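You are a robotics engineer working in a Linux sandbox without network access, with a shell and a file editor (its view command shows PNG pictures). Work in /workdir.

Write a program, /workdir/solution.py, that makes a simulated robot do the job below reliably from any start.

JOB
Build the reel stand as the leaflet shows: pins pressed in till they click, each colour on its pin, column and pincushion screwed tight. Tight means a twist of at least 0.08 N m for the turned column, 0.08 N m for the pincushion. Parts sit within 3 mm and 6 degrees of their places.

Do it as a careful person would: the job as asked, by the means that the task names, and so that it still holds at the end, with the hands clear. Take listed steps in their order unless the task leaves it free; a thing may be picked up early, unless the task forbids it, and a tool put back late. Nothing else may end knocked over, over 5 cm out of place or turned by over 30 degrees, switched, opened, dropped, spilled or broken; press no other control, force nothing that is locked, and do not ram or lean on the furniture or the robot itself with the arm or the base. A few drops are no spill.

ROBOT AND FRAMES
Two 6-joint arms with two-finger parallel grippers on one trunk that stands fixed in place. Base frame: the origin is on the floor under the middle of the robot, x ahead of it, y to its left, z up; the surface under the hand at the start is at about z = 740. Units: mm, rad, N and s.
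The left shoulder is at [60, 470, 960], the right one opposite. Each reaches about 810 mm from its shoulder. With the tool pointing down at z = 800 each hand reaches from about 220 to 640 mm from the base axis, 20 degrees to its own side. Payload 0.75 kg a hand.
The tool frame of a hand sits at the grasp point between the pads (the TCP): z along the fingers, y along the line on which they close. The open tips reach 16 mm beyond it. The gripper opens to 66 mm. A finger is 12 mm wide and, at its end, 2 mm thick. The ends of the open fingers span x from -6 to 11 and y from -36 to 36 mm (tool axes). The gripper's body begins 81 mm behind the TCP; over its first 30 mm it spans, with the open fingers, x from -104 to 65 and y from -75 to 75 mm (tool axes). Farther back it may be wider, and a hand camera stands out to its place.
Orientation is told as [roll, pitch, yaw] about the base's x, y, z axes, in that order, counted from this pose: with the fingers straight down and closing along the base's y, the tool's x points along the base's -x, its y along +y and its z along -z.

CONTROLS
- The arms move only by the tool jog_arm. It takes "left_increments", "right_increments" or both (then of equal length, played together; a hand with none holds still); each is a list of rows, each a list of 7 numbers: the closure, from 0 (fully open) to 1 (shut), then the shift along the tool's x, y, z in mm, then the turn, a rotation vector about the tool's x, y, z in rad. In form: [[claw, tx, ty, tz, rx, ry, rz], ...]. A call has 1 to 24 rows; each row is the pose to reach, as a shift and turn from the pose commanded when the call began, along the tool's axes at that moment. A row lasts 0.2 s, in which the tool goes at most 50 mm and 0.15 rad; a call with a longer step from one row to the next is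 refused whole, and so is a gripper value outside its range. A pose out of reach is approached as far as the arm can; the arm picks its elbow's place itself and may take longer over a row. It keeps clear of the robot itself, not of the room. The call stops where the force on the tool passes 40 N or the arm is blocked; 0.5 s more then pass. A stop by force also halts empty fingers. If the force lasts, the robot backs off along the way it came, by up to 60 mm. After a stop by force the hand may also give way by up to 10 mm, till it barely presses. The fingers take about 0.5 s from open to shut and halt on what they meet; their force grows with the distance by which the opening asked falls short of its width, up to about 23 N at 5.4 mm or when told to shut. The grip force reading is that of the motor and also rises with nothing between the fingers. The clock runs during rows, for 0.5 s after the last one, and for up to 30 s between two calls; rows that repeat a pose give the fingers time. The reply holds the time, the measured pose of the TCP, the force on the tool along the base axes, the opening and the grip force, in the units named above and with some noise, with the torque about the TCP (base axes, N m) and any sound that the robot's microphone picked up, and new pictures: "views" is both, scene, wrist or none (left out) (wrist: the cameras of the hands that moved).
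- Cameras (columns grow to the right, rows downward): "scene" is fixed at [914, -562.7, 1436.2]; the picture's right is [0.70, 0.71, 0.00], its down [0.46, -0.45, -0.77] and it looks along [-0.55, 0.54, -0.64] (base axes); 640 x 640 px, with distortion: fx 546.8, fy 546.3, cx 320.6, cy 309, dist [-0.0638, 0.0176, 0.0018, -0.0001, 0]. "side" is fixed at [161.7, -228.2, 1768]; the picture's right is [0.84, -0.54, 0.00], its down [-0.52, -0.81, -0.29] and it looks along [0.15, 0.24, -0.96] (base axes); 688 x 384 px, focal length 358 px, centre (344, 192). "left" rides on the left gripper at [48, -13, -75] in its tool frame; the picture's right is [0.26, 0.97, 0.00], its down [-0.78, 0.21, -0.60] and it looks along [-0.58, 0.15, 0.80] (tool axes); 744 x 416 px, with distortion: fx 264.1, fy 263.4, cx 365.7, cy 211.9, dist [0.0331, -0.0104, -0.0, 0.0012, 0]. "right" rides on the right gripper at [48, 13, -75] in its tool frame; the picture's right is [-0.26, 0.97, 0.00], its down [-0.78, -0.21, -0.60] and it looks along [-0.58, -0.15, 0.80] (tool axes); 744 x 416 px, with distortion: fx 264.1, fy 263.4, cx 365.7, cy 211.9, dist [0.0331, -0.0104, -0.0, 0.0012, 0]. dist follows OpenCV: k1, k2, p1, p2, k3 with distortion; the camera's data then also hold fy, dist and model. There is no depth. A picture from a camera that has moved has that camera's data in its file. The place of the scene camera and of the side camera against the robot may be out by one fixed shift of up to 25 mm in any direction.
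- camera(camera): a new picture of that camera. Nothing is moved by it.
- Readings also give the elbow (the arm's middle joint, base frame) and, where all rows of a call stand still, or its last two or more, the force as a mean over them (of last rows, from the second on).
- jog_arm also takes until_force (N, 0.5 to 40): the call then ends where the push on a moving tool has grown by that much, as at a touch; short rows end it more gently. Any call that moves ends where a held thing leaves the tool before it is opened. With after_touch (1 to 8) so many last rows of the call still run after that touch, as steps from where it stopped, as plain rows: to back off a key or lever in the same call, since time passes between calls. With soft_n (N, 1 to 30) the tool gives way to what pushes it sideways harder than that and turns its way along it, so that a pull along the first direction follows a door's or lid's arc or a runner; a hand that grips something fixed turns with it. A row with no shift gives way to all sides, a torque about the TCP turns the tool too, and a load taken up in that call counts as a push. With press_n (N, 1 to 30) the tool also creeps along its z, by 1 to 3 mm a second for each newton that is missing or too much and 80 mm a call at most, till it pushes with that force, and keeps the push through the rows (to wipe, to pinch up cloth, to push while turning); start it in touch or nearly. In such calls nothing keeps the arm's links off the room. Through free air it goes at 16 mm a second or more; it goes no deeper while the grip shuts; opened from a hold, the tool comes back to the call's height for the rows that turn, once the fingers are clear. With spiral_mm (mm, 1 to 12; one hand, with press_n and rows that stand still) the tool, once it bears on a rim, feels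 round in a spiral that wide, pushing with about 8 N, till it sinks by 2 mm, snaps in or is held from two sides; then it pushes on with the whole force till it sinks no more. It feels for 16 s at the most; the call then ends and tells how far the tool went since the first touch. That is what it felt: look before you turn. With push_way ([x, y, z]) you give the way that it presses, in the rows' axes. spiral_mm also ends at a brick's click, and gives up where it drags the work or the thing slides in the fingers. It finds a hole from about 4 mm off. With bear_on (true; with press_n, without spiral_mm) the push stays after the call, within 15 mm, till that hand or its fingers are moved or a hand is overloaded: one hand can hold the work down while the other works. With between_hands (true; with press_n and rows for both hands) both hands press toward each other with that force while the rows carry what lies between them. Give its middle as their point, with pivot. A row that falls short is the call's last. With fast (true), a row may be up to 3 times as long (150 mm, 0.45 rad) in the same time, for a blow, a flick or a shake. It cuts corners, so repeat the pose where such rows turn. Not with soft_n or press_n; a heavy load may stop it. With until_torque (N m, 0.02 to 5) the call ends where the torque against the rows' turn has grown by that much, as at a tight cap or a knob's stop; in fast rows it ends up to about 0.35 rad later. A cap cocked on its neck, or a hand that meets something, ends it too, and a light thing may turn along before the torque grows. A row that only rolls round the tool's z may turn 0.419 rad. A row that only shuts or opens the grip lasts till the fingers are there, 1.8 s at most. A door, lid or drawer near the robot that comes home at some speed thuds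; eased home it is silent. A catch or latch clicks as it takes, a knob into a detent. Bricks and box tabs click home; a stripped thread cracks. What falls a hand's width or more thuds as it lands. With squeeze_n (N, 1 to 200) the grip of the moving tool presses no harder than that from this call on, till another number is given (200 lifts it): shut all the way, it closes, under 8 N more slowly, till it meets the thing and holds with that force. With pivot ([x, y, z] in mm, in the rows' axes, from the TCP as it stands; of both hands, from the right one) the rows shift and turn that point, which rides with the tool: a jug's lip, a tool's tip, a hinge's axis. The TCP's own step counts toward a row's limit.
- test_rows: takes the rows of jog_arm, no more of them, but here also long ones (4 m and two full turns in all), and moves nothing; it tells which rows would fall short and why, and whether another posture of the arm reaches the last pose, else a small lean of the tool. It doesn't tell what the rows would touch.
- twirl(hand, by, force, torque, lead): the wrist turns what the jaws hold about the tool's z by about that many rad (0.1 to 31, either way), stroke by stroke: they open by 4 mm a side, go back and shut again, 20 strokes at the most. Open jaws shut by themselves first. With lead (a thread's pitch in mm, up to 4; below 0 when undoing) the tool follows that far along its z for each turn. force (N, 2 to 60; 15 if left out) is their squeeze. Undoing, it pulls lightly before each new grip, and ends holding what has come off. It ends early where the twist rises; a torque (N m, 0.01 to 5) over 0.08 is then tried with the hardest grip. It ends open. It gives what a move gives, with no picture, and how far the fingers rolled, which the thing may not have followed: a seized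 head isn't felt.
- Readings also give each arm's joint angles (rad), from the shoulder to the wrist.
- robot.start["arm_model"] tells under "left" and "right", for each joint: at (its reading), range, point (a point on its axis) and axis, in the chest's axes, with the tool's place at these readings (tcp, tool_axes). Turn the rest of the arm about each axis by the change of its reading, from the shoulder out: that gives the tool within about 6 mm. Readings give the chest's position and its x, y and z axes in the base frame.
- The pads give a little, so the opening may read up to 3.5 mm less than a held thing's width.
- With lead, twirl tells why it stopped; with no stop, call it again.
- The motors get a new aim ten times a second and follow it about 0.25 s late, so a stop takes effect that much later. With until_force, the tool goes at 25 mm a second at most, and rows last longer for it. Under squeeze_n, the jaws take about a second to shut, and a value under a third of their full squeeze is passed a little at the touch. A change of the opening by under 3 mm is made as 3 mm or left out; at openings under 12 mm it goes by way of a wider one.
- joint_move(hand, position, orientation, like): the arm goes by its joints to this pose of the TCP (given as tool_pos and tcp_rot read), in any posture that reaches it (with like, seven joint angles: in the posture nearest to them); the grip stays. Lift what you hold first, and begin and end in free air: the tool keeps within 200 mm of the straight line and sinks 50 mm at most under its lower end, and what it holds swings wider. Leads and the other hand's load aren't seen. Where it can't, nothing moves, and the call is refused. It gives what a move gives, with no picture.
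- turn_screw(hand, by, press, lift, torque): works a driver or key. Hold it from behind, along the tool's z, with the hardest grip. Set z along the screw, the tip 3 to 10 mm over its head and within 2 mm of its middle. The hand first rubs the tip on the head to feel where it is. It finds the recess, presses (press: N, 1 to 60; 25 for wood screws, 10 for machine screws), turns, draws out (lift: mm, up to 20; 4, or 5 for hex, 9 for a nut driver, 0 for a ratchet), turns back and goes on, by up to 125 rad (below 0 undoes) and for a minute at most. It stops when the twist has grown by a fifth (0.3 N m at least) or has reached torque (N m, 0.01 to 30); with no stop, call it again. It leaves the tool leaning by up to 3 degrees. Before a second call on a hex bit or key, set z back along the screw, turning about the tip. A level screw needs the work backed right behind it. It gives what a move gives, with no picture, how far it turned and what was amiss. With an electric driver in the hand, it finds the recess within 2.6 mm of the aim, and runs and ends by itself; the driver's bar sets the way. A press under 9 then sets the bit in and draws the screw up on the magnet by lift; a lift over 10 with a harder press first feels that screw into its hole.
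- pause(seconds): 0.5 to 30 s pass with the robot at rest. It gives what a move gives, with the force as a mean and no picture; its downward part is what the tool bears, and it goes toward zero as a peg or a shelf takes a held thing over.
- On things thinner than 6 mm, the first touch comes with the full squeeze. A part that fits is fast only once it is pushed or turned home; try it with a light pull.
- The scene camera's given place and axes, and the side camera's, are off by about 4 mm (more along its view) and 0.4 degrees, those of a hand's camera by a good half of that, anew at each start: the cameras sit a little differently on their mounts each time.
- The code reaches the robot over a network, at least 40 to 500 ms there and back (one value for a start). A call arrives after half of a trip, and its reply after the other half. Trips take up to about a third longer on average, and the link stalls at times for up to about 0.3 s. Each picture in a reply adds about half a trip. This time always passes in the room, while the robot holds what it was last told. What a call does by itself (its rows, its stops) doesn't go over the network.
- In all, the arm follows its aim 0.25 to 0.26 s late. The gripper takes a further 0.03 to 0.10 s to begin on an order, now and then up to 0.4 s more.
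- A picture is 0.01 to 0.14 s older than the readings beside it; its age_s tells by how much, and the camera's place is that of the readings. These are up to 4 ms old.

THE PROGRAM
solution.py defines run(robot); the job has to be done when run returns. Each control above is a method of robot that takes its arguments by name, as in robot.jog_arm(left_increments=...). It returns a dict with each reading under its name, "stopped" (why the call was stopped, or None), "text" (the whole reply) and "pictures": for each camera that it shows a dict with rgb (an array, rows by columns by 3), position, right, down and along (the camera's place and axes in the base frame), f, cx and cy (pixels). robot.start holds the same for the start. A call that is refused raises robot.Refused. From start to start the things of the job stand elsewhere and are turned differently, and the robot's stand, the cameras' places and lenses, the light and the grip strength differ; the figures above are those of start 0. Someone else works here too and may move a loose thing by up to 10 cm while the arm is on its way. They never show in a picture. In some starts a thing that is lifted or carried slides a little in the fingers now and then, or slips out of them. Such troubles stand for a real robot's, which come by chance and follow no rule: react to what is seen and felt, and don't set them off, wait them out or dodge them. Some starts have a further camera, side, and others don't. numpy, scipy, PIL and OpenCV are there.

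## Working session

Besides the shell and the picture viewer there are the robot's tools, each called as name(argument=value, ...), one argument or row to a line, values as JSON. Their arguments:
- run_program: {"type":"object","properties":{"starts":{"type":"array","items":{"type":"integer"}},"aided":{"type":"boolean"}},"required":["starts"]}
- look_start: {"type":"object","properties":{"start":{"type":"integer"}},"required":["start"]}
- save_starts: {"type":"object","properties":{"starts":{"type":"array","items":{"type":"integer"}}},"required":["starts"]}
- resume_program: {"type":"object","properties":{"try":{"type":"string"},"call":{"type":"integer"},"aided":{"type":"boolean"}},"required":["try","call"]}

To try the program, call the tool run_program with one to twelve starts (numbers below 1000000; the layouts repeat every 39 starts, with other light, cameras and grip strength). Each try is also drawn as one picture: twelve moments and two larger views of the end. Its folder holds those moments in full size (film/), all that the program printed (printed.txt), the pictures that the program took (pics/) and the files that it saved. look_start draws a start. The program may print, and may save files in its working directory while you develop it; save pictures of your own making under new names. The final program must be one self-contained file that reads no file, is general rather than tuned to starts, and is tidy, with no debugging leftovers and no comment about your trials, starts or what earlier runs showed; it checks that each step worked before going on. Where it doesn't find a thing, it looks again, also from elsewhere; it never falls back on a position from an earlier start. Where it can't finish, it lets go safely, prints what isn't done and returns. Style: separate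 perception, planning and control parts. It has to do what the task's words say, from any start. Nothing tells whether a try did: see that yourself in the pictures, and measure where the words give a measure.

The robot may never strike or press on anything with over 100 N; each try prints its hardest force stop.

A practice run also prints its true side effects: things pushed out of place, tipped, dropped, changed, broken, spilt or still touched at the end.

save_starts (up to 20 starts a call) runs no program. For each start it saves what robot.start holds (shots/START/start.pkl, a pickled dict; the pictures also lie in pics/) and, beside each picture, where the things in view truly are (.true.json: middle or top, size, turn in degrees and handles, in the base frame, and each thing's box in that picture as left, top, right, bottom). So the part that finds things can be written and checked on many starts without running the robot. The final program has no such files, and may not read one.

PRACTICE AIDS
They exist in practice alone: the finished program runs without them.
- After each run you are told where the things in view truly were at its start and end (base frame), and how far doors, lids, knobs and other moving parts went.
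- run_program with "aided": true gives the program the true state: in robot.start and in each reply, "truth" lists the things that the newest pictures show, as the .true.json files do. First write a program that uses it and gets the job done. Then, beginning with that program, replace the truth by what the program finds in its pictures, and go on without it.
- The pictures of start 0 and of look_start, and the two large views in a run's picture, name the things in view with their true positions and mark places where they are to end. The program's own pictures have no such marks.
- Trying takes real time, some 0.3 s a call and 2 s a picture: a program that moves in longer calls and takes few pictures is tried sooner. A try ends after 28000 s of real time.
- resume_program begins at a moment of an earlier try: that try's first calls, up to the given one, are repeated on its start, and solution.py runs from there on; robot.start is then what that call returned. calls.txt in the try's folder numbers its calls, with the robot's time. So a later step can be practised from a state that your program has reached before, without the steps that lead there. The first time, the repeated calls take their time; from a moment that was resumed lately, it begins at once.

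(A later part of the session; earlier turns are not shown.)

```bash
cd /workdir; sed -n 330,610p src/c_perception.py
```

```text
        outward = unit(uv[:, -1] - uv[:, 0])[:, ::-1] * [1, -1]
        outward *= np.sign(((uv.mean(1) - project(twist, cores)) * outward).sum(1))[:, None]
        outward, uv, at = np.repeat(outward, len(share), 0), uv.reshape(-1, 2), np.arange(-reach - 2, reach + 2.1, .5)
        seen = picture.sample(uv[:, None] + outward[:, None] * at[:, None], grey)
        rise = seen[:, 4:-2] - seen[:, 2:-4]
        score = rise * (seen[:, :-6] < .55 * seen[:, 6:]) * (seen[:, :-6] < .45 * np.percentile(grey, 85))
        i, j = np.arange(len(uv)), np.clip(score.argmax(1), 1, rise.shape[1] - 2)
        a, b, c = rise[i, j - 1], rise[i, j], rise[i, j + 1]
        offset = at[3:-3][j] + .5 * np.clip(.5 * (a - c) / np.minimum(a - 2 * b + c, -1e-6), -1, 1)
        weight = (score[i, j] > 4) * picture.shows(uv, 5) / (1 + (3 * offset / reach) ** 2) ** 2
        weight *= np.repeat([1, 1, .3] * 2, len(share))
        J = np.array([((project(twist + 1e-4 * e, lines).reshape(-1, 2) - uv) * outward).sum(1) * 1e4
                      for e in np.eye(6)]).T
        twist = twist + np.linalg.solve(J.T @ (J * weight[:, None]) + prior, J.T @ (weight * offset) - prior @ twist)
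    return nudge(mount, twist), weight.sum() / (4.6 * len(share))


class Calibration:
    """Where an arm's fingers truly are for its joint readings, learnt from its camera's pictures.

    A Kalman filter holds the joints' offsets (6), the shoulder's shift (3), a lasting twist of the
    tool (6) and a twist that holds only near the latest posture (6).
    """
    LASTING = np.r_[[.02] * 3, [.06] * 3, 15, 15, 3, [1] * 3, [.002] * 3]
    LOCAL = np.r_[[.7] * 3, [.004] * 3]

    def __init__(self, shoulder, side):
        self.nominal_shoulder, self.mount, self.last = shoulder, camera_mount(side), None
        self.x, self.cov = np.zeros(21), np.diag(np.r_[self.LASTING, self.LOCAL] ** 2)

    @property
    def shoulder(self):
        return shift(*self.x[6:9]) @ self.nominal_shoulder

    @property
    def tool_twist(self):
        return nudge(pose(), self.x[9:15] + self.x[15:])

    def tool(self, q):
        return self.shoulder @ forward(q + self.x[:6])[0] @ self.tool_twist

    def joints(self, T):
        return inverse(inv(self.shoulder) @ T @ inv(self.tool_twist)) - self.x[:6]

    def jacobian(self, q, point):
        """The twist about point for each joint's turn."""
        _, axes, points = forward(q + self.x[:6])
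        axes = axes @ self.shoulder[:3, :3].T
        return np.c_[np.cross(axes, point - carry(self.shoulder, points)), axes].T

    def _camera(self, q):
        tool = self.tool(q)
        camera, R = tool @ self.mount, tool[:3, :3]
        by_tool = np.block([[R, skew(tool[:3, 3] - camera[:3, 3]) @ R], [np.zeros((3, 3)), R]])
        return camera, np.hstack([self.jacobian(q, camera[:3, 3]), np.eye(6, 3), by_tool, by_tool])

    def predict(self, q):
        """The camera's pose and its covariance."""
        kept = np.ones(21)
        kept[15:] = 0 if self.last is None else .9 * np.exp(-norm(q - self.last) / .6)
        self.x, self.last = self.x * kept, q
        self.cov = self.cov * np.outer(kept, kept) + np.diag(np.r_[self.LASTING ** 2 * 1e-5,
                                                                   self.LOCAL ** 2 * (1 - kept[15:] ** 2)])
        camera, H = self._camera(q)
        return camera, H @ self.cov @ H.T

    def correct(self, q, camera, camera_cov):
        """Takes in the camera's pose as fitted under the predicted covariance."""
        start = self.x
        for _ in range(3):
            expected, H = self._camera(q)
            S = H @ self.cov @ H.T
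            gain = np.linalg.solve(S, H @ self.cov).T
            self.x = start + gain @ (twist_between(expected, camera) + H @ (self.x - start))
        self.cov = self.cov - .95 * gain @ (S - camera_cov) @ gain.T


def likeness(picture, others, part, slack=0.):
    """How much better the picture is explained with the part than without: in pixels, and as a share
    of the most that could be expected. The part may first slide by up to slack mm to where that is
    most. None where it is mostly out of sight."""
    uv, scale = picture.project(carry(part.T, part.skin)), norm(part.middle - picture.eye) / picture.f
    if picture.shows(uv).mean() < .35:
        return None
    step = max(1., np.ptp(uv, axis=0).max() / 40)
    n, rim = int(slack / scale / step), 5
    uv = picture.grid(step, uv.min(0) - (n + rim) * step, uv.max(0) + (n + rim + 1) * step)
    (_, who, with_part), (_, behind, without) = picture.render(others + [part], uv), picture.render(others, uv)
    shown, seen, without = picture.shows(uv), hue(picture.sample(uv)), hue(without)
    covered, middle = np.uint8(who == len(others)), np.pad(np.ones(np.subtract(who.shape, 2 * n), bool), n)
    inside = np.nonzero(covered & middle)
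    around = np.nonzero((cv2.dilate(covered, np.ones((9, 9))) > cv2.dilate(covered, np.ones((5, 5)))) & middle)
    if shown[inside].sum() < 12:
        return None
    offsets = np.unique(np.linspace(-n, n, 13).round().astype(int))
    slides, with_part = np.array(list(itertools.product(offsets, offsets))), hue(with_part[inside])
    k = inside[0] + slides[:, 1:], inside[1] + slides[:, :1]
    unexplained = np.where(behind < 0, COLOUR_CAP / 2, colour_gap(seen, without))
    gains = ((unexplained[k] - colour_gap(seen[k], with_part)) * shown[k]).sum(1)
    best = gains.argmax()
    ray = picture.rays(picture.project(part.middle) + slides[best] * step)
    if n and ray[2] < -.3:
        part.T = shift(*(picture.eye + ray * (part.middle - picture.eye)[2] / ray[2] - part.middle)) @ part.T
    most = (np.maximum(colour_gap(without[k][best], with_part), .08) * shown[k][best]).sum()
    k = around[0] + slides[best, 1], around[1] + slides[best, 0]
    spilt = (colour_gap(seen[k], np.median(with_part, axis=0)) < unexplained[k] - .05) & shown[k]
    alone = np.clip(1.6 - 2.2 * spilt.sum() / max(shown[k].sum(), 1), 0, 1)
    return alone * gains[best] * step ** 2 / COLOUR_CAP, alone * gains[best] / max(most, 1.)


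def colour_spots(part, pictures, others, count):
    """The places on the table that have most of the part's main colour and are not explained otherwise."""
    points = plane(np.arange(-270, 260, 2), np.arange(-600, 600, 2), min(.6 * part.height, 2 * part.radius) - 3)
    lathe = part.solids[0]
    areas = norm(lathe.steps) * (lathe.profile[:-1, 0] + lathe.profile[1:, 0]) * (1.2 + lathe.normals[:, 1])
    paint = max(map(tuple, lathe.colours), key=lambda c: areas[(lathe.colours == c).all(1)].sum())
    paint, radius = (COLOURS['ceiling'], 6.5) if paint[0] < 0 else (np.multiply(paint, .9), max(part.radius, 5))
    reach = np.hypot(*np.mgrid[-45:46, -45:46]) * 2
    disc, ring = (np.float32(k / k.sum()) for k in (reach < .85 * radius, np.abs(reach - 1.3 * radius - 16) < 5))
    total, weights = 0, .1
    for picture in pictures:
        seen, (depth, behind, known) = hue(picture.rgb[::2, ::2]), picture.render(others, picture.grid(2))
        unexplained = np.where(behind < 0, COLOUR_CAP / 2, colour_gap(seen, hue(known)))
        gain = np.maximum(unexplained - colour_gap(seen, hue(np.array(paint))), 0) / COLOUR_CAP
        uv, far = picture.project(points), norm(points - picture.eye)
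        shown = np.float32(picture.shows(uv) & (picture.sample(uv).max(2) > 45) &
                           (picture.sample(uv / 2, np.float32(np.minimum(depth, 1e4))) > far - 15))
        gain = picture.sample(uv / 2, np.float32(gain)) * shown
        weight = cv2.filter2D(shown, -1, disc) ** 2 * picture.f / far
        total += weight * (cv2.filter2D(gain, -1, disc) - 2 * cv2.filter2D(gain, -1, ring))
        weights += weight
    score, spots = total / weights, []
    while len(spots) < count and score.max() > .04:
        spots.append(points.reshape(-1, 3)[score.argmax()] * (1, 1, 0))
        score[norm((points - spots[-1])[..., :2]) < radius + 15] = 0
    return spots


def resting_poses(part, spot):
    """The ways in which the part could rest with its middle over spot, as (pose, covariance)."""
    floor, half = float(floor_at(spot)), UP * part.height / 2
    edges = [(spot[0] - MAT_X[0], (-1, 0, 0)), (MAT_X[1] - spot[0], (1, 0, 0)),
             (spot[1] - MAT_Y[0], (0, -1, 0)), (MAT_Y[1] - spot[1], (0, 1, 0))]
    inside, outward = min(edges)
    near_edge = abs(inside) < part.radius + 10
    stands = [(EYE, level, spread((5, 5, .3), (.004, .004, .3))) for level in
              ((0., -MAT_THICKNESS) if near_edge else (floor,))]
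    if near_edge:
        lean = np.arctan(1.3 * MAT_THICKNESS / (2 * part.radius))
        stands.append((rot(np.cross(UP, outward) * lean), part.radius * np.sin(lean) - MAT_THICKNESS,
                       spread((5, 5, 1.5), (.1, .1, .3), pivot=half)))
    for R, level, cov in stands:
        for yaw in np.arange(12) * np.pi / 6 if part.keyed else (0,):
            yield pose(R, spot * (1, 1, 0) - R @ half * (1, 1, 0) + UP * level) @ spin(yaw), cov
    if part.height > 1.2 * part.radius:
        for yaw in np.arange(0, np.pi if part.two_way else 2 * np.pi, np.pi / 8):
            R = rot(UP * yaw) @ rot((0, np.pi / 2, 0))
            cov = spread((5, 5, 2 if near_edge else .5), (.01, .15 if near_edge else .05, .25), rot(UP * yaw), R @ half)
            yield pose(R, spot * (1, 1, 0) - R @ half + UP * (floor + part.radius)), cov


def misfit(part):
    """How far the part is from resting on the mat or the table, in mm."""
    skin = carry(part.T, part.skin)
    sunk, afloat = (floor_at(skin, -2) - skin[:, 2]).max(), (skin[:, 2] - floor_at(skin, 2)).min()
    overhanging = part.T[2, 2] > .998 and part.T[2, 3] > floor_at(part.middle, 2) + 3
    return max(sunk, afloat, 6. * overhanging)


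def settle(part, picture, others, spot):
    """The resting pose near spot that explains the picture best, as (share, pose, covariance)."""
    near = [body for body in others if not isinstance(body, Part) or norm(body.middle - spot) < 160]
    ranked, results = [], []
    for part.T, cov in resting_poses(part, spot):
        seen = likeness(picture, near, part, 14)
        if seen:
            ranked.append((seen[0] + 1e6 * (part.T[2, 2] > .7 and not part.keyed), part.T, cov))
    for _, part.T, cov in sorted(ranked, key=lambda entry: -entry[0])[:6]:
        result = fit(picture, near + [part], free={part: cov}, wanted=[part], reaches=(5, 3))
        seen = likeness(picture, near, part)
        if seen:
            quality = result.qualities[part]
            merit = seen[0] * (.3 + quality) * (1 if misfit(part) < 3 else .7)
            results.append((merit, (seen[1] + quality) / 2, part.T, cov))
    return max(results, key=lambda result: result[0])[1:] if results else (0., None, None)


def agreement(part, pictures, others):
    """How well the pictures that show its place bear the part out there, as a mean share."""
    T, total, weights = part.T, 0., .3
    for picture in pictures:
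        part.T = T
        seen = picture.open_to(carry(T, part.skin[::5]), others).mean() > .6 and likeness(picture, others, part, 7)
        if seen:
            weight = np.sqrt(picture.f / norm(part.middle - picture.eye))
            total, weights = total + weight * np.clip(seen[1], -.3, .8), weights + weight
    part.T = T
    return total / weights


def search(part, pictures, others, count=5):
    """Looks for a loose part anywhere in the pictures; gives (share, pose, covariance) of the best place."""
    best = (0., None, None)
    for spot in colour_spots(part, pictures, others, count):
        around = spot + np.array([(a, b, c) for a in (-1, 1) for b in (-1, 1) for c in (0, 1)]) * part.radius
        clearest = max(pictures, key=lambda p: p.open_to(around, others).mean() ** 3 * p.f / norm(spot - p.eye))
        share, part.T, cov = settle(part, clearest, others, spot)
        if part.T is not None:
            best = max(best, ((share + agreement(part, pictures, others)) / 2, part.T, cov), key=lambda r: r[0])
        if best[0] > .6:
            break
    return best


def find_slipped(picture, bodies, load, tool):
    """Moves a held part to where the picture shows it, after it has slid or swung in the fingers."""
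    pad, across, start, results = carry(tool, PAD), tool[:3, 1], load.T, []
    for slide, angle in itertools.product((0, 4, 8, 13, -4), (0, .12, -.12, .3, -.3, .55, -.55)):
        load.T = shift(*pad) @ pose(rot(across * angle)) @ shift(*-pad) @ start @ shift(z=-slide)
        cov = spread((2, .3, 2), (.02, .08, .02), tool[:3, :3], pad - load.T[:3, 3])
        result = fit(picture, bodies, free={load: cov}, wanted=[load], reaches=(7, 3))
        results.append((result.qualities[load] - .004 * abs(slide) - .1 * abs(angle), load.T))
        if results[-1][0] > .7:
            break
    quality, load.T = max(results, key=lambda result: result[0])
    return quality


class Scene:
    """All that is known of the things on the table. fitted tells what each built-in part rides on, and how."""
    BASE_PLAY = spread((.7, .7, .05), (.0005, .0005, .006))

    def __init__(self):
        self.board, self.base, self.easel = make_board(), make_base(), make_easel()
        self.pins = [make_pin(f'pin {k + 1}') for k in range(len(HOLDERS))]
        self.reels = {colour: make_reel(colour) for colour in (*LARGE_REELS, *SMALL_REELS)}
        self.column, self.tier, self.thimble, self.cushion = make_column(), make_tier(), make_thimble(), make_cushion()
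        self.parts = [*self.pins, self.tier, self.cushion, self.column, *self.reels.values(), self.thimble]
        self.fitted = {}

    def known(self, *but):
        bodies = [self.board, self.base, self.easel, *self.parts]
        return [body for body in bodies if body.T is not None and body not in but]

    def fix(self, part, holder):
        self.fitted[part] = holder, inv(holder.T) @ part.T

    def see(self, arm, free=None):
        """Takes in the hand's newest picture: corrects the arm's calibration, the base and the free
        parts (a dict of covariances). Gives the picture and the fit."""
        picture, calibration, free = Picture(arm.reply['pictures'][arm.name]), arm.calibration, free or {}
        picture.T, cov = calibration.predict(arm.q)
        riders = [make_fingers(arm.opening + (1.2 if arm.load else 0), arm.tool)]
        if arm.load:
            arm.load.T = arm.tool @ arm.in_hand
            riders.append(arm.load)
        picture.hide(*riders)
        landmarks, doubt = [self.board, self.base], np.sqrt(np.trace(cov[3:, 3:]))
        if doubt > .035:
            orient(picture, landmarks, cov, min(2 * doubt, .2))
        picture.balance(self.known())
        result = fit(picture, self.known() + riders[:1], cov, {self.base: self.BASE_PLAY, **free}, riders,
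                     landmarks + list(free))
        if result.quality > .3:
            calibration.correct(arm.q, picture.T, result.camera_cov)
        if arm.load:
            arm.in_hand = inv(riders[0].T) @ arm.load.T
        for part in free:
            part.cov = result.covs[part]
        for part, (holder, local) in self.fitted.items():
            if part in free:
                self.fix(part, holder)
            else:
                part.T = holder.T @ local
        return picture, result
```

```bash
cd /workdir; cat src/d_planning.py; cat src/e_control.py
```

```text
# ===================================================================================== PLANNING

PITCHES, AZIMUTHS = np.radians(np.arange(-90, 91, 5)), np.arange(24) * np.pi / 12
FINGER_GAP = 7.         # between each open finger and the part
BACK_OFF = 45.          # the hand comes in along its fingers from this far
HEADROOM = 16.          # a carried part stops this far over what it goes on or in
CRUISE = 44.            # paths keep above this height, in case a loose part has been moved
HOP_COST = 2.           # against the cost of awkward postures and tight places
FINGERTIPS = np.array([4.8, 0., 16.])

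# One arm takes a part that it sees at seen_at with its tool at pick, and brings it to the place.
Hop = namedtuple('Hop', 'cost arm seen_at pick place')
# An arm holds a part with its tool at this pose; if it is screwed, it can turn it clockwise by arc.
Hold = namedtuple('Hold', 'cost arm tool arc')


class Place:
    """Where a part can go: at the pose local on the body holder. It enters by entry mm, and finds its
    way in from capture mm aside."""

    def __init__(self, holder, local, entry=0., capture=3., screwed=False):
        self.holder, self.local, self.entry, self.capture, self.screwed = holder, local, entry, capture, screwed

    @property
    def T(self):
        return self.holder.T @ self.local


def strain(q):
    """How awkward the postures are; infinite for those that the arm cannot or should not take."""
    waist, shoulder, elbow, forearm, pitch, roll = np.moveaxis(q, -1, 0)
    outward = norm(UPPER_ARM) * np.sin(shoulder + ELBOW_STRAIGHT) + FOREARM * np.sin(shoulder + elbow)
    slack = np.stack([(elbow - .5) / .45, (2.45 - elbow) / .3, (1.18 - shoulder) / .1, (pitch - .4) / .3,
                      (2.1 - pitch) / .2, (1.7 - abs(forearm)) / .6, (2.85 - abs(roll)) / .5,
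                      (outward * np.cos(waist) - 70) / 40], -1)
    cost = (np.maximum(1 - slack, 0) ** 2).sum(-1) + .03 * roll ** 2 + .15 * forearm ** 2
    return np.where((slack > 0).all(-1), cost, np.inf)


def tool_poses(point):
    """Tool poses, by pitch and azimuth, that have this point of the tool at the origin. A pitch above
    zero leans the fingers along the azimuth and takes the camera down."""
    return np.array([[spin(azimuth) @ pose(rot((0, -pitch, 0)) @ DOWN) @ shift(*-point) for azimuth in AZIMUTHS]
                     for pitch in PITCHES])


PINCHES = tool_poses(PAD)


def opening_for(part):
    return min(part.grip_width + 2 * FINGER_GAP, FULL_OPENING)


def aligned(T, axis):
    """T swung about its origin till its z lies along the axis."""
    return pose(swing(T[:3, 2], axis) @ T[:3, :3], T[:3, 3])


def nearest_equal(part, T, reference):
    """Of the poses that look the same as T for this part, the one nearest to the reference."""
    if part.two_way and T[:3, 2] @ reference[:3, 2] < 0:
        T = part.flipped(T)
    return T if part.keyed else pose(aligned(reference, T[:3, 2])[:3, :3], T[:3, 3])


def levelled(part, T):
    """T turned about the part's axis so that its y is level, if that makes no difference to the part."""
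    across = np.cross(UP, T[:3, 2])
    if part.keyed or norm(across) < .05:
        return T
    return pose(np.c_[np.cross(unit(across), T[:3, 2]), unit(across), T[:3, 2]], T[:3, 3])


def off_the_floor(tools, opening):
    """The tool poses, raised where the fingertips would touch the mat or the table."""
    tips = np.vstack([np.add(FINGER_TIP[:4], (0, opening / 2, 0)) * (1, side, 1) for side in (1, -1)])
    tips = tips @ np.swapaxes(tools[..., :3, :3], -1, -2) + tools[..., None, :3, 3]
    tools = tools.copy()
    tools[..., 2, 3] += np.maximum((floor_at(tips) + 1.5 - tips[..., 2]).max(-1), 0)
    return tools


def envelope(part, T):
    """A prism round the part at the pose T."""
    a = np.arange(8) * np.pi / 4
    return Hull(carry(T, [(1.06 * part.radius * np.cos(b), 1.06 * part.radius * np.sin(b), z)
                          for b in a for z in (0, part.height)]))


def clearance(tools, opening, points, load=None):
    """For each tool pose, how far the hand and its load stay from the points and the floor."""
    room = np.empty(len(tools))
    outline = [np.add(hull.corners, (0, opening / 2, 0)) * (1, side, 1) for hull in FINGER for side in (1, -1)]
    outline = np.vstack(outline + ([load.corners] if load else []))
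    for i, T in enumerate(tools):
        local = carry(inv(T), points)
        near = local[norm(local) < 190]
        folded = np.c_[near[:, 0], np.abs(near[:, 1]) - opening / 2, near[:, 2]]
        slim, bulky = carry(T, outline), carry(T, PALM_OUTLINE)
        room[i] = np.concatenate(
            [hull.distance(folded) for hull in FINGER] + [hull.distance(local[local[:, 2] < -30]) - 4 for hull in PALM] +
            [slim[:, 2] - floor_at(slim) + 4, bulky[:, 2] - floor_at(bulky, 20) - 4] +
            ([load.distance(near)] if load else [])).min()
    return room


def surface(bodies):
    """Points on all of the bodies that stand out above the mat."""
    return np.vstack([carry(body.T, body.skin) for body in bodies])


class Station:
    """What it costs each arm to hold a part at a place, by pitch and azimuth of the grip; or, for a part
    that is in the hand already, by azimuth alone."""

    def __init__(self, part, place, arms, points, in_hand=None):
        self.part, self.place, self.arms, self.points, self.checked = part, place, arms, points, False
        if in_hand is None:
            self.tools = off_the_floor(place.T @ shift(z=part.grip_height) @ PINCHES, opening_for(part))
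        else:
            self.tools = place.T @ np.array([[spin(a) for a in ([0] if part.keyed else AZIMUTHS)]]) @ inv(in_hand)
        stages = (self.tools, self.tools @ shift(z=-BACK_OFF), shift(z=place.entry + HEADROOM) @ self.tools)
        camera_side, across, along = np.moveaxis(self.tools[..., 2, :3], -1, 0)
        self.joints = np.array([[arm.calibration.joints(T) for T in stages] for arm in arms])
        self.cost = (strain(self.joints).max(1) + 1.2 * np.arccos(np.clip(-along, -1, 1)) ** 2 + 20 * across ** 2 +
                     3 * np.maximum(camera_side + .1, 0) ** 2)
        self.cost[:, (np.abs(across) > .4) | (along > -.35)] = np.inf
        self.arcs = np.zeros(self.cost.shape)

    def check(self):
        """Adds the cost of coming close to things, which takes longer to find."""
        opening, usable, self.checked = opening_for(self.part), np.isfinite(self.cost).any(0), True
        points = np.vstack([self.points[norm(self.points - self.place.T[:3, 3]) < 270],
                            carry(self.place.T, self.part.skin)])
        room = np.where(usable, np.inf, -1.)
        for back in (0, 30):
            usable = room > 2
            room[usable] = np.minimum(room[usable], clearance(self.tools[usable] @ shift(z=-back), opening, points))
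        self.cost = self.cost + np.where(room > 2, np.maximum(1 - (room - 2) / 4.5, 0) ** 2, np.inf)
        if self.place.screwed:
            self.weigh_strokes()
        return self

    def weigh_strokes(self):
        """Lets each grip cost what the best clockwise stroke from it does."""
        q, worst, options = self.joints[:, 0], self.cost, []
        smooth = np.abs(q - np.roll(q, 1, 2)).max(-1) < .7
        for steps in range(1, 17):
            onward = np.where(np.roll(smooth, steps - 1, 2), np.roll(self.cost, steps, 2), np.inf)
            worst = np.maximum(worst, onward)
            options.append(worst + 10 / steps)
        self.cost, self.arcs = np.min(options, axis=0), (np.argmin(options, axis=0) + 1) * AZIMUTHS[1]

    @property
    def holds(self):
        """The least cost for each way of holding the part that makes a difference to it."""
        return self.cost if self.part.keyed else self.cost.min(2, keepdims=True)

    def best(self):
        index = np.unravel_index(self.cost.argmin(), self.cost.shape)
        return Hold(self.cost[index], self.arms[index[0]], self.tools[index[1:]], self.arcs[index])


def plan_hop(part, start, goal, relays, arms, points):
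    """The first hop of the cheapest route for the part to its goal: directly or by way of relays."""
    ends_up = [part.T, part.flipped(part.T)] if part.two_way else [part.T]
    starts = [Place(start.holder, inv(start.holder.T) @ levelled(part, T), start.entry) for T in ends_up]
    stations = [Station(part, place, arms, points) for place in [goal] + starts + relays]
    while True:
        holds = np.array([station.holds.ravel() for station in stations])
        hops = np.array([(holds + row).min(1) for row in holds]) + HOP_COST
        to_goal, onward = shortest_path(hops, indices=0, return_predecessors=True)
        route = [1 + to_goal[1:1 + len(starts)].argmin()]
        if not np.isfinite(to_goal[route[0]]):
            return Hop(np.inf, None, None, None, None)
        while route[-1]:
            route.append(onward[route[-1]])
        unchecked = [stations[i] for i in route if not stations[i].checked]
        if not unchecked:
            break
        unchecked[0].check()
    first, second = stations[route[0]], stations[route[1]]
    a, p, z = np.unravel_index((first.holds + second.holds).argmin(), first.holds.shape)
    pick = first.tools[p, z if part.keyed else first.cost[a, p].argmin()]
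    return Hop(to_goal[route[0]], arms[a], first.place.T, pick, second.place)


def free_spots(part, board, points):
    """Places on the mat where the part can be set down with room round it."""
    spots = [np.array([x, y, 0.]) for x in (-175, -140, -100, -20) for y in range(-300, 301, 50)]
    spots = [spot for spot in spots if norm((points - spot)[:, :2]).min() > part.radius + 28
             and spot[0] - part.radius > MAT_X[0] + 5]
    poses = [shift(*spot) @ spin(k * np.pi / 2) for spot in spots for k in range(4 if part.keyed else 1)]
    poses = poses if part.radius > 5 else []
    if abs(part.T[2, 2]) < .5:
        lying = pose(rot((0, np.pi / 2, 0)), (-part.height / 2, 0, part.radius))
        poses += [shift(*spot) @ spin(k * np.pi / 4) @ lying for spot in spots[::3] for k in range(8)]
    return [Place(board, T) for T in poses]


def plan_press(top, arms, points):
    """The best way to set the shut fingertips on the point top from above."""
    tools = (shift(*top) @ tool_poses(FINGERTIPS)).reshape(-1, 4, 4)
    lean, options = np.arccos(np.clip(-tools[:, 2, 2], -1, 1)), []
    for arm in arms:
        cost = strain(np.array([arm.calibration.joints(shift(z=z) @ tools) for z in (0, 20)])).max(0)
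        cost = cost + 10 * lean ** 2 + 3 * np.maximum(tools[:, 2, 0], 0) + np.where(lean < .62, 0, np.inf)
        options += [Hold(cost[i], arm, tools[i], 0.) for i in np.flatnonzero(np.isfinite(cost))]
    for hold in sorted(options, key=lambda hold: hold.cost):
        if clearance([shift(z=-3) @ hold.tool], 0., points)[0] > 6:
            return hold
    raise Trouble('no hand can press there')


def plan_view(arm, target, distance, points, avoid=()):
    """The cheapest posture in which the hand's camera sees the target from that far, away from the
    camera places to avoid; as (cost, joints)."""
    mount = arm.calibration.mount
    tools = (shift(*target) @ tool_poses(carry(mount, unit(np.array([0, .12, 1.])) * distance))).reshape(-1, 4, 4)
    cameras, q = tools @ mount, arm.calibration.joints(tools)
    cost = strain(q) + 3 * (np.arccos(-cameras[:, 2, 2]) - .55) ** 2 + np.where(cameras[:, 2, 2] > -.35, np.inf, 0)
    for eye in avoid:
        cost = cost + 2 * np.exp(-(norm(cameras[:, :3, 3] - eye) / (.5 * distance)) ** 2)
    for i in np.argsort(cost)[:60]:
        if np.isfinite(cost[i]) and clearance(tools[i:i + 1], FULL_OPENING, points)[0] > 25:
            return cost[i], q[i]
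    return np.inf, None


def plan_path(arm, end, opening, points, load=None):
    """Postures from the arm's own to end that keep clear of things, with the shoulder raised on the
    way no more than it takes."""
    start, raised, best = arm.q, np.array([0, -1., 0, 0, 0, 0]), (-np.inf, None)
    for a, b in sorted(itertools.product((0, .05, .12, .22, .36, .55), repeat=2), key=lambda ab: sum(ab) + max(ab)):
        corners = [start, start + a * raised, end + b * raised, end]
        path = np.vstack([np.linspace(p, q, int(norm((q - p) * (1, 1, .7, .4, .4, .2)) / .035) + 2)
                          for p, q in zip(corners, corners[1:])])
        tools = np.array([arm.calibration.tool(q) for q in path])
        room, at = clearance(tools, opening, points, load), tools[:, :3, 3]
        needed = np.minimum(room[0] - 2 + .2 * norm(at - at[0]), room[-1] - 2 + .2 * norm(at - at[-1]))
        lowest = (tools[:, 2, :3] @ np.vstack([FINGERTIPS, *([load.corners] if load else [])]).T).min(1) + at[:, 2]
        away = np.minimum(norm((at - at[0])[:, :2]), norm((at - at[-1])[:, :2]))
        spare = min((room - np.minimum(needed, 16)).min(), np.where(away > 45, lowest - CRUISE - 10, 1).min())
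        if spare > best[0]:
            best = spare, corners[1:]
        if spare > 0:
            break
    if best[0] < -8:
        raise Trouble('no free path')
    return best[1]


class Groping:
    """Where to try next for a hole, as an offset from where it is seen, given the tries that failed."""
    CELL = .2

    def __init__(self, capture):
        self.capture, self.offsets = capture, plane(*[np.arange(-30, 31) * self.CELL] * 2, 0)
        self.chance = (1 + (norm(self.offsets) / 1.6) ** 2) ** -2.5

    def failed_at(self, offset):
        self.chance *= 1 - .75 * np.exp(-(norm((self.offsets - offset)[..., :2]) / self.capture) ** 4)

    @property
    def next(self):
        worth = cv2.GaussianBlur(self.chance, (0, 0), .6 * self.capture / self.CELL)
        return self.offsets.reshape(-1, 3)[worth.argmax()]
# ====================================================================================== CONTROL

STIFFNESS = 1000 * np.array([60, 250, 200, 45, 75, 7])      # of the joints, N mm to the radian
ROWS_A_CALL, SHIFT_A_ROW, TURN_A_ROW = 24, 28., .11
STILL = np.zeros(6)


def eased(count):
    """Shares of a way, row by row, that begin and end gently."""
    steps = np.minimum(np.minimum(np.arange(count) / 2 + .4, (np.arange(count)[::-1] + .6) ** 1.5 / 5), 1)
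    return np.cumsum(steps) / steps.sum()


def rows_between(a, b):
    """How many rows it takes from one pose to the other at full pace."""
    twist = twist_between(a, b)
    return max(norm(twist[:3]) / SHIFT_A_ROW, norm(twist[3:]) / TURN_A_ROW)


class Arm:
    """Moves one arm so that its soft joints come to rest where they are wanted.

    q is the posture as read, wanted the one last asked for, and aim what the motors are told for it.
    """

    def __init__(self, robot, name, board):
        self.robot, self.name, self.side, start = robot, name, 1 if name == 'right' else -1, robot.start
        chest = pose(np.transpose(start['chest axes']), start['chest position'])
        self.shoulder = chest @ shift(*start['arm_model'][name]['point'][1])
        self.calibration = Calibration(inv(board) @ self.shoulder, self.side)
        self.claw, self.load, self.in_hand = 0., None, None
        self.trim, self.arrivals, self.heard = np.zeros(6), 0, set()
        self._read(start)
        self.aim = self.wanted = self.q

    def _read(self, reply):
        R = Rotation.from_euler('xyz', reply[self.name + '_tcp_rot']).as_matrix() @ DOWN
        self.reply, self.opening = reply, reply[self.name + '_opening']
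        rough = np.delete(reply[self.name + '_joint angles'], 2) * (self.side, 1, 1, self.side, 1, self.side)
        fine = inverse(inv(self.shoulder) @ pose(R, reply[self.name + '_tool_pos']))
        self.q = fine if np.abs(fine - rough).max() < .02 else rough
        self.heard.update(re.findall('[a-z]+', str(reply.get('heard'))))

    @property
    def tool(self):
        return self.calibration.tool(self.q)

    @property
    def wanted_tool(self):
        return self.calibration.tool(self.wanted)

    @property
    def lag(self):
        """How far the pads are above where they are wanted."""
        return (self.tool - self.wanted_tool)[2] @ np.r_[PAD, 1]

    @property
    def twist(self):
        """The clockwise twist about the vertical, in N m, that the wrist's give shows."""
        return (self.wanted - self.q)[5] * STIFFNESS[5] / 1000 / -self.tool[2, 2]

    def aim_for(self, q, way=STILL):
        """The aim that brings each joint to rest at q after moving up (1), down (-1) or not at all (0)."""
        reach = norm(forward(q)[0][:2, 3]) / 1000
        sag, friction = [0, .042 * reach, .006, 0, .002, 0], [.004, .024 * reach, .004, .001, .002, .003]
        return q - sag + way * friction + self.trim

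    def set_posture(self, q):
        """Goes to q by the robot's own planning, which also tells what pose is commanded."""
        self.wanted, self.aim = q, self.aim_for(q)
        T = self.shoulder @ forward(self.aim)[0]
        self._read(self.robot.joint_move(hand=self.name, position=T[:3, 3].tolist(),
                                         orientation=Rotation.from_matrix(T[:3, :3] @ DOWN).as_euler('xyz').tolist()))

    def send(self, aims, claws=None, look=False, **options):
        """Plays the joint aims, a row each, or more where one is too far from the last."""
        rows, before = [], self.aim
        for aim, claw in zip(aims, [self.claw] * len(aims) if claws is None else claws):
            count = int(rows_between(forward(before)[0], forward(aim)[0]) / 1.3) + 1
            rows += [(claw, between) for between in np.linspace(before, aim, count + 1)[1:]]
            before = aim
        while rows:
            now, rows = rows[:ROWS_A_CALL], rows[ROWS_A_CALL:]
            steps = [(claw, inv(forward(self.aim)[0]) @ forward(aim)[0]) for claw, aim in now]
            steps = [np.r_[claw, T[:3, 3], rotvec(T[:3, :3])].tolist() for claw, T in steps]
            self._read(self.robot.jog_arm(**{self.name + '_increments': steps},
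                                          views='wrist' if look and not rows else 'none', **options))
            self.claw, self.aim = now[-1]
            if self.reply['stopped']:
                self.aim = self.wanted = self.q
                raise Trouble(f'the {self.name} arm was stopped: {self.reply["stopped"]}')

    def follow(self, path, look=False):
        """Moves through the postures of path, taking up each joint's play before it turns back."""
        path = np.vstack([self.wanted, path])
        ways = np.sign(np.diff(path, axis=0)) * (np.abs(np.diff(path, axis=0)) > 1e-5)
        ways[:, np.ptp(path, axis=0) < 1e-3] = 0
        self.wanted = path[-1]
        self.send([self.aim_for(q, way) for q, way in zip(path, [ways[0], *ways])], look=look)

    def travel(self, corners, look=False):
        """Moves briskly through the given postures."""
        self.trim, self.arrivals, self.wanted = np.zeros(6), 0, self.q
        corners = [self.q, *corners]
        dense = np.vstack([np.linspace(p, q, 12) for p, q in zip(corners, corners[1:])])
        poses = [forward(q)[0] for q in dense]
        rows = np.r_[0, np.cumsum([rows_between(a, b) + 1e-9 for a, b in zip(poses, poses[1:])])]
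        at = eased(int(rows[-1]) + 4) * rows[-1]
        self.follow(np.transpose([np.interp(at, rows, joint) for joint in dense.T]), look)

    def line(self, tool, pace):
        """Postures on the straight line to this tool pose, about pace mm apart."""
        start = self.wanted_tool
        twist = twist_between(start, tool)
        count = int(max(norm(twist[:3]) / pace, norm(twist[3:]) / .06)) + 3
        return self.checked(self.calibration.joints(np.array([nudge(start, share * twist) for share in eased(count)])))

    def around(self, axis, tool, angles, heights):
        """Postures that carry this tool pose round the vertical through the point axis."""
        path = self.calibration.joints(np.array([shift(*axis + UP * z) @ spin(angle) @ shift(*-axis) @ tool
                                                 for angle, z in zip(angles, heights)]))
        return self.checked(path)

    def checked(self, path):
        if not np.isfinite(path).all() or np.abs(np.diff(np.vstack([self.wanted, path]), axis=0)).max() > .6:
            raise Trouble(f'the {self.name} arm cannot reach there')
        return path

    def glide(self, tool, look=False, pace=10.):
        self.follow(self.line(tool, pace), look)

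    def approach(self, tool, back, look=False):
        """Comes slowly to a tool pose in free air, from that pose shifted by back. Every joint arrives
        from the same side each time, so what it misses by is made up for from then on."""
        end, lead_in = self.calibration.joints(tool), self.line(shift(*back) @ tool, 14)
        way = lead_in[-1] - end
        way = np.where(np.abs(way) < .006, .006, way)
        self.follow(np.vstack([lead_in[:-2], end + np.outer((1, .6, .3, .12, 0), way)]), look)
        self.arrivals += 1
        self.trim = self.trim - np.clip(self.q - end, -.015, .015) * max(1 / (self.arrivals + .3), .3)

    def hold(self, opening=None, look=False, **options):
        """Stays where it is while the fingers go to this opening."""
        claw = self.claw if opening is None else 1 - opening / FULL_OPENING
        self.send([self.aim] * 2, [claw, claw], look, **options)

    def push(self, force, look=False):
        """Stays in the wanted posture while the pads push with this force."""
        torques = self.calibration.jacobian(self.wanted, carry(self.wanted_tool, PAD))[:3].T @ force
        aim = self.aim_for(self.wanted) + torques / STIFFNESS
        self.send([(self.aim + aim) / 2, aim, aim, aim], look=look)

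    def relax(self, opening=None):
        """Stops pushing on what the hand touches, then takes the fingers to this opening."""
        self.wanted = self.q
        aim, claw = self.aim_for(self.q), self.claw if opening is None else 1 - opening / FULL_OPENING
        self.send([aim] * 4, [self.claw] * 2 + [claw] * 2)

    def retreat(self, way):
        """Backs out along the way, as far as the arm reaches, and makes sure of what is commanded."""
        self.wanted = self.q
        for share in (1, .6, .3):
            if np.isfinite(self.calibration.joints(shift(*share * way) @ self.tool)).all():
                self.glide(shift(*share * way) @ self.tool, pace=8)
                break
        self.set_posture(self.wanted)
```

```bash
cd /workdir; cat src/f_job.py
```

```text
# ====================================================================================== THE JOB

PIN_SEAT = 16.3                 # height of a pin's underside once it has clicked
THREAD_PITCH, THREAD_LENGTH = 1., 6.
TIGHT = .16                     # N m: twice the twist that is asked for


class Handler:
    """Finds, picks up and puts down the parts. places tells where those sit that are not simply loose."""

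    def __init__(self, robot):
        self.robot, self.scene = robot, Scene()
        self.overview = Picture(robot.start['pictures']['scene'])
        board, _ = find_board(self.overview, self.scene.known())
        self.arms = [Arm(robot, name, board) for name in ('left', 'right')]
        self.busy, self.places, self.pictures = None, {}, []
        self.lay_out()

    def lay_out(self):
        self.holders = [Place(self.scene.board, shift(*at), HOLDER_TOP, 1.1) for at in HOLDERS]
        self.sockets = {colour: Place(self.scene.base, shift(*socket_at(corner), PIN_SEAT), BOSS_TOP - PIN_SEAT, 1.)
                        for colour, corner in LARGE_REELS.items()}

    # ----- moving about

    def obstacles(self, *but):
        return surface(self.scene.known(*but))

    @staticmethod
    def parked(arm):
        return inverse(pose(DOWN, (260, 40 * arm.side, 40)))

    def travel(self, arm, q, opening=None, look=True):
        """Takes the arm to a posture, once the other one is out of the way."""
        if self.busy not in (None, arm):
            self.travel(self.busy, self.parked(self.busy), look=False)
        self.busy = arm
        if not np.isfinite(q).all():
            raise Trouble(f'the {arm.name} arm cannot reach there')
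        load = arm.load and envelope(arm.load, arm.in_hand)
        corners = plan_path(arm, q, max(arm.opening, opening or 0), self.obstacles(arm.load), load)
        if opening is not None:
            arm.claw = 1 - opening / FULL_OPENING
        arm.travel(corners, look)

    def travel_to(self, arm, tool, opening=None):
        self.travel(arm, arm.calibration.joints(tool), opening)

    # ----- finding the parts

    def view(self, target, distance, arms=None, avoid=()):
        """Takes a picture of the target with the hand that does it most easily."""
        plans = [(*plan_view(arm, np.array(target, float), distance, self.obstacles(), avoid), arm)
                 for arm in arms or self.arms]
        cost, q, arm = min(plans, key=lambda plan: plan[0] + .7 * (plan[2] is not self.busy))
        if np.isfinite(cost):
            self.travel(arm, q, FULL_OPENING)
            self.pictures.append(self.scene.see(arm)[0])

    def survey(self):
        """Looks all over the mat with both hands and the fixed camera."""
        self.pictures = []
        for arm in self.arms:
            for x, y, distance in ((-40, 60, 290), (-130, 130, 250), (-130, 310, 250), (20, 260, 270)):
                self.view((x, -arm.side * y, 0), distance, [arm])
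        self.pictures.append(self.overview)

    def begin(self):
        for arm in self.arms:
            picture = Picture(self.robot.start['pictures'][arm.name])
            arm.calibration.mount, _ = measure_mount(picture, arm.calibration.mount, arm.opening)
            arm.set_posture(self.parked(arm))
        self.survey()
        self.scene.easel.T = find_easel(self.pictures)
        for pin, holder in zip(self.scene.pins, self.holders):
            pin.T, self.places[pin] = holder.T, holder
        for part in self.scene.parts:
            self.find(part)

    def find(self, part):
        """Searches the pictures at hand for a part that is missing."""
        if part.T is None:
            share, T, _ = search(part, self.pictures, self.scene.known(part))
            part.T = T if share > .3 else None
        return part.T is not None

    def lose(self, part):
        if part.T is not None:
            part.last_seen, part.T = part.middle * (1, 1, 0), None
        self.places.pop(part, None)
        self.scene.fitted.pop(part, None)

    def locate(self, part):
        """Looks for a missing part: round where it was, from several sides, and then everywhere."""
        if part.T is None and part.last_seen is not None:
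            self.pictures = []
            for distance in (270, 220, 300):
                self.view(part.last_seen, distance, avoid=[picture.eye for picture in self.pictures])
                if len(self.pictures) > 1 and self.find(part):
                    break
        if part.T is None:
            self.survey()
        if not self.find(part):
            raise Trouble(f'the {part.name} is nowhere to be seen')

    def sight(self, arm, part, cov):
        """Measures a part in the hand's newest picture; it is lost if it is not where it should be."""
        _, result = self.scene.see(arm, {part: cov})
        if result.counts[part] > 8 and result.qualities[part] < .25:
            self.lose(part)
            raise Trouble(f'the {part.name} is not where it was')

    # ----- picking up

    def close_in(self, arm, part, tool_for, tolerance=(1.5, 1., 1.5)):
        """Brings the open fingers round the part; tool_for() gives the pose for that, as now believed."""
        for _ in range(4):
            tool = tool_for()
            if (np.abs(carry(inv(arm.tool) @ tool, PAD) - PAD) < tolerance).all():
                break
            arm.approach(tool, -14 * tool[:3, 2], look=True)
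            self.sight(arm, part, part.cov + spread(.3, .005))

    def grasp(self, arm, part, look=False):
        arm.hold(0., look)
        if not max(part.grip_width - 7, 2.5) < arm.opening < part.grip_width + 3:
            raise Trouble(f'the fingers missed the {part.name}')

    def pick(self, part, hop):
        arm, scene, opening, place = hop.arm, self.scene, opening_for(part), self.places.get(part)
        self.travel_to(arm, hop.pick @ shift(z=-BACK_OFF), opening)
        if place:
            self.sight(arm, part, spread((.3, .3, .3), (.02, .02, .01)))
        else:
            picture, expected = scene.see(arm)[0], part.T
            share, T, cov = settle(part, picture, scene.known(part), part.middle * (1, 1, 0))
            part.T = expected
            if share < .3:
                self.lose(part)
                raise Trouble(f'the {part.name} is not where it was')
            part.T = T
            self.sight(arm, part, cov)
            change = twist_between(hop.seen_at, nearest_equal(part, part.T, hop.seen_at))
            if norm(change[:3]) > 12 or norm(change[3:]) > .25:
                raise Trouble(f'the {part.name} lies otherwise than it seemed')
        grip = inv(hop.seen_at) @ hop.pick
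        self.close_in(arm, part, lambda: off_the_floor(nearest_equal(part, part.T, hop.seen_at) @ grip, opening))
        self.grasp(arm, part, look=True)
        held = inv(arm.tool) @ nearest_equal(part, part.T, hop.seen_at)
        middle = carry(held, UP * part.grip_height) * (1, 0, 1)
        arm.load = part
        arm.in_hand = pose(aligned(held, unit(held[:3, 2] * (1, 0, 1)))[:3, :3], middle) @ shift(z=-part.grip_height)
        self.see_load(arm)
        self.places.pop(part, None)
        scene.fitted.pop(part, None)
        arm.wanted = arm.q
        arm.glide(shift(z=place.entry + 3 if place else 6) @ arm.tool, pace=4)
        arm.glide(shift(z=36) @ arm.wanted_tool, look=True)
        self.see_load(arm)

    # ----- putting down

    def see_load(self, arm, free=None):
        """Measures how the load sits in the fingers."""
        part = arm.load
        if arm.opening < max(part.grip_width - 8, 2.5):
            raise Trouble(f'the {part.name} slipped out')
        pivot = carry(arm.tool, PAD) - (arm.tool @ arm.in_hand)[:3, 3]
        slide = .25 if part.radius < 5 else 1.
        slip = spread((slide, .25, slide), (.015, .04, .015), arm.tool[:3, :3], pivot)
        picture, result = self.scene.see(arm, {part: slip, **(free or {})})
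        return result

    @staticmethod
    def miss(arm, T):
        """How far the load's underside is from that of the pose T."""
        return (arm.tool @ arm.in_hand)[:3, 3] - T[:3, 3]

    @staticmethod
    def tool_for(arm, T):
        """The tool pose, nearest to the present one, that has the load at T."""
        return nearest_equal(arm.load, T, arm.tool @ arm.in_hand) @ inv(arm.in_hand)

    def plan_put(self, arm, place):
        return Station(arm.load, place, [arm], self.obstacles(arm.load), arm.in_hand).check().best()

    def line_up(self, arm, place, offset):
        """Brings the load to just over its place, aside by the offset."""
        for k in range(4):
            tool = self.tool_for(arm, shift(*offset + UP * (place.entry + 3)) @ place.T)
            arm.approach(tool, 13 * UP, look=k == 0)
            if k == 0:
                self.see_load(arm)
            if norm((self.miss(arm, place.T) - offset)[:2]) < .55 * place.capture ** .7:
                break

    def sink(self, arm, place):
        """Lowers the load till something bears it; gives how far above its seat that is."""
        lag, floor = arm.lag, -5. if place.entry else -10.
        while arm.lag - lag < 2.2 and self.miss(arm, place.T)[2] > floor:
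            height = self.miss(arm, place.T)[2]
            free_run = 4 < height < place.entry - 4.5 and not place.screwed
            lag = arm.lag - min(max(arm.lag - lag - .5, 0), 2)
            arm.glide(shift(z=-np.clip(height - 2.5, 3, 9) if free_run else -3) @ arm.wanted_tool, pace=2.5)
        return self.miss(arm, place.T)[2]

    def put(self, arm, place):
        """Brings the load to its place and lowers it into it; gives how it is then held."""
        hold, groping = self.plan_put(arm, place), Groping(place.capture)
        if not np.isfinite(hold.cost):
            raise Trouble(f'the {arm.load.name} cannot be put there as it is held')
        self.travel_to(arm, shift(z=place.entry + HEADROOM) @ hold.tool)
        self.see_load(arm)
        for _ in range(14):
            self.line_up(arm, place, groping.next)
            if self.sink(arm, place) < max(place.entry - 3.5, 5):
                return hold
            groping.failed_at(self.miss(arm, place.T))
            arm.glide(self.tool_for(arm, shift(z=place.entry + HEADROOM) @ place.T), look=True, pace=6)
            self.see_load(arm)
        raise Trouble(f'the {arm.load.name} does not go in')

    def let_go(self, arm, place):
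        part, arm.load = arm.load, None
        part.T = nearest_equal(part, place.T, arm.tool @ arm.in_hand) if place.entry else arm.tool @ arm.in_hand
        if place.entry:
            self.places[part] = place
        arm.relax(opening_for(part))

    def withdraw(self, arm):
        arm.glide(arm.wanted_tool @ shift(z=-BACK_OFF), look=True)

    def relays(self, part):
        """The places where a part can wait for another grip."""
        spots = free_spots(part, self.scene.board, self.obstacles(part))
        empty = [place for place in [*self.holders, *self.sockets.values()] if place not in self.places.values()]
        return spots + (empty if part in self.scene.pins else [])

    def plan(self, part, goal):
        start = self.places.get(part, Place(self.scene.board, part.T))
        relays = [place for place in self.relays(part) if place is not goal]
        return plan_hop(part, start, goal, relays, self.arms, self.obstacles(part))

    def recover(self):
        """After trouble: gets the hand free and empty."""
        arm = self.busy
        part = arm.load
        if part and arm.opening < max(part.grip_width - 8, 2.5):
            part.T, arm.load = arm.tool @ arm.in_hand, None
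            self.lose(part)
        if not arm.load:
            arm.relax(min(arm.opening + 2 * FINGER_GAP, FULL_OPENING) if arm.claw == 1 else None)
        arm.retreat(50 * UP if arm.load else -BACK_OFF * arm.tool[:3, 2])
        if arm.load:
            places = sorted(self.relays(part), key=lambda place: norm(place.T[:3, 3] - arm.tool[:3, 3]))
            for place in places:
                if np.isfinite(self.plan_put(arm, place).cost):
                    self.put(arm, place)
                    self.let_go(arm, place)
                    return self.withdraw(arm)
            raise Trouble(f'there is nowhere to put the {part.name} down')


class Builder(Handler):
    """Does the leaflet's steps and checks each of them."""

    def bring(self, part, goal):
        """Takes the part to the goal, by as many hops as it needs, and leaves the fingers round it."""
        for _ in range(4):
            self.locate(part)
            hop = self.plan(part, goal)
            if not np.isfinite(hop.cost):
                raise Trouble(f'no grip brings the {part.name} to its place')
            self.pick(part, hop)
            hold = self.put(hop.arm, hop.place)
            if hop.place is goal:
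                return hold
            self.let_go(hop.arm, hop.place)
            self.withdraw(hop.arm)
        raise Trouble(f'the {part.name} does not get to its place')

    def set_in(self, part, goal):
        """Puts a part in its place, lets go and looks whether it sits there."""
        arm = self.bring(part, goal).arm
        self.let_go(arm, goal)
        self.withdraw(arm)
        self.sight(arm, part, spread((.5, .5, 2), (.02, .02, .05)))
        self.scene.fix(part, goal.holder)

    def press_home(self, pin, socket):
        """Presses the pin down with the shut fingertips till it clicks."""
        hold = plan_press(carry(pin.T, UP * pin.height), self.arms, self.obstacles(pin))
        arm = hold.arm

        def over(height):
            return pose(hold.tool[:3, :3], carry(pin.T, UP * pin.height) + UP * height) @ shift(*-FINGERTIPS)

        self.travel_to(arm, over(18), 0.)
        self.sight(arm, pin, spread((.3, .3, .5), (.015, .015, .01)))
        for _ in range(4):
            arm.approach(over(3), 13 * UP)
            if norm((arm.tool - over(3))[:2, 3]) < 1:
                break
        lag = arm.lag
        arm.heard.clear()
        while arm.lag - lag < 2.2 and (arm.tool - over(0))[2, 3] > -5:
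            arm.glide(shift(z=-3) @ arm.wanted_tool, pace=2.5)
        arm.wanted = arm.q
        for force in range(10, 39, 4):
            if 'snap' in arm.heard or (arm.tool - over(0))[2, 3] < -5:
                break
            arm.push(-UP * force)
        arm.push(np.zeros(3))
        arm.glide(over(25), look=True)
        self.sight(arm, pin, spread((.3, .3, 1), (.015, .015, .01)))
        if 'snap' not in arm.heard:
            raise Trouble(f'{pin.name} did not click')
        pin.T = socket.T
        self.scene.fix(pin, socket.holder)

    def fit_pin(self, socket):
        pin = next((pin for pin, place in self.places.items() if place is socket), None)
        if pin is None:
            spare = [pin for pin in self.scene.pins if pin not in self.scene.fitted]
            for pin in spare:
                self.locate(pin)
            pin = min(spare, key=lambda pin: self.plan(pin, socket).cost)
            self.set_in(pin, socket)
        self.press_home(pin, socket)

    def stroke(self, arm, goal, arc):
        """Turns what the fingers hold clockwise by up to arc; gives the twist that it then resists with."""
        start, axis, count = arm.tool, goal.T[:3, 3], int(arc / 1.7) + 1
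        arm.wanted = arm.q
        for k in range(count):
            angles = (k + eased(int(arc / count / .1) + 3)) * arc / count
            arm.follow(arm.around(axis, start, -angles, -1 - THREAD_PITCH * angles / (2 * np.pi)))
            if arm.twist > TIGHT:
                break
        return arm.twist

    def screw_on(self, part, goal):
        """Sets a part on its thread and turns it, stroke by stroke, till it is down and tight."""
        if self.places.get(part) is not goal:
            hold = self.bring(part, goal)
            self.stroke(hold.arm, goal, hold.arc)
            height = self.miss(hold.arm, goal.T)[2]
            self.let_go(hold.arm, goal)
            part.T = shift(z=height) @ part.T
            self.withdraw(hold.arm)
        now = Place(goal.holder, inv(goal.holder.T) @ part.T, screwed=True)
        _, arm, tool, arc = Station(part, now, self.arms, self.obstacles(part)).check().best()
        grip, play, tight = inv(now.T) @ tool, spread((.3, .3, .5), (.004, .004, .01)), 0
        self.travel_to(arm, tool @ shift(z=-BACK_OFF), opening_for(part))
        self.sight(arm, part, spread((.5, .5, 2), (.01, .01, .01)))
        for _ in range(int(2 * np.pi * (THREAD_LENGTH + 4) / THREAD_PITCH / arc)):
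            self.close_in(arm, part, lambda: nearest_equal(part, part.T, now.T) @ grip, (1.5, 1.2, 2.5))
            start = arm.tool
            self.grasp(arm, part)
            twist = self.stroke(arm, goal, arc)
            arm.relax(opening_for(part))
            turned = np.arctan2(*(start[:3, :3] @ arm.tool[:3, :3].T)[1::-1, 0]) % (2 * np.pi)
            angles = turned * (eased(int(turned / .11) + 4) - 1)
            arm.follow(arm.around(goal.T[:3, 3], nearest_equal(part, part.T, now.T) @ grip, angles, 0 * angles), look=True)
            self.sight(arm, part, play)
            tight = tight + 1 if twist > TIGHT and (part.T - goal.T)[2, 3] < 1.2 else 0
            if tight == 2:
                break
        self.withdraw(arm)
        if tight < 2:
            raise Trouble(f'the {part.name} does not get tight')
        self.scene.fix(part, goal.holder)

    def attempt(self, name, step, *arguments):
        """Does a step, and again after trouble."""
        for _ in range(6):
            try:
                return step(*arguments)
            except Trouble as trouble:
                print(f'{name}: {trouble}')
                self.recover()
        raise Trouble(f'{name} did not work out')

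    def steps(self):
        """The leaflet's steps, as (name, method, arguments)."""
        scene, base, tier = self.scene, self.scene.base, self.scene.tier
        far_first = sorted(LARGE_REELS, key=lambda colour: -LARGE_REELS[colour][0])
        for colour in far_first:
            yield f'pin for the {colour} reel', self.fit_pin, self.sockets[colour]
        yield 'column', self.screw_on, scene.column, Place(base, shift(z=BASE_TOP), STUD_TOP - BASE_TOP, 1.5, True)
        for colour in far_first:
            on_pin = Place(base, shift(*socket_at(LARGE_REELS[colour]), BOSS_TOP), PIN_SEAT + 57 - BOSS_TOP)
            yield f'{colour} reel', self.set_in, scene.reels[colour], on_pin
        rod = scene.column.height - SHOULDER_OF_COLUMN
        yield 'upper tier', self.set_in, tier, Place(base, shift(z=BASE_TOP + SHOULDER_OF_COLUMN), rod, 1.5)
        for colour in sorted(SMALL_REELS, key=lambda colour: -SMALL_REELS[colour][0]):
            on_peg = Place(tier, shift(*peg_at(SMALL_REELS[colour]), TIER_TOP), BRASS_PEG_TOP - TIER_TOP)
            yield f'{colour} reel', self.set_in, scene.reels[colour], on_peg
        on_peg = Place(tier, shift(*peg_at(THIMBLE_CORNER), TIER_TOP), WOODEN_PEG_TOP - TIER_TOP, 2.)
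        yield 'thimble', self.set_in, scene.thimble, on_peg
        on_rod = Place(base, shift(z=BASE_TOP + SHOULDER_OF_COLUMN + HUB_TOP), rod - HUB_TOP, 1.5, True)
        yield 'pincushion', self.screw_on, scene.cushion, on_rod


def run(robot):
    builder = Builder(robot)
    builder.begin()
    for step in builder.steps():
        builder.attempt(*step)
    builder.travel(builder.busy, builder.parked(builder.busy), look=False)
```

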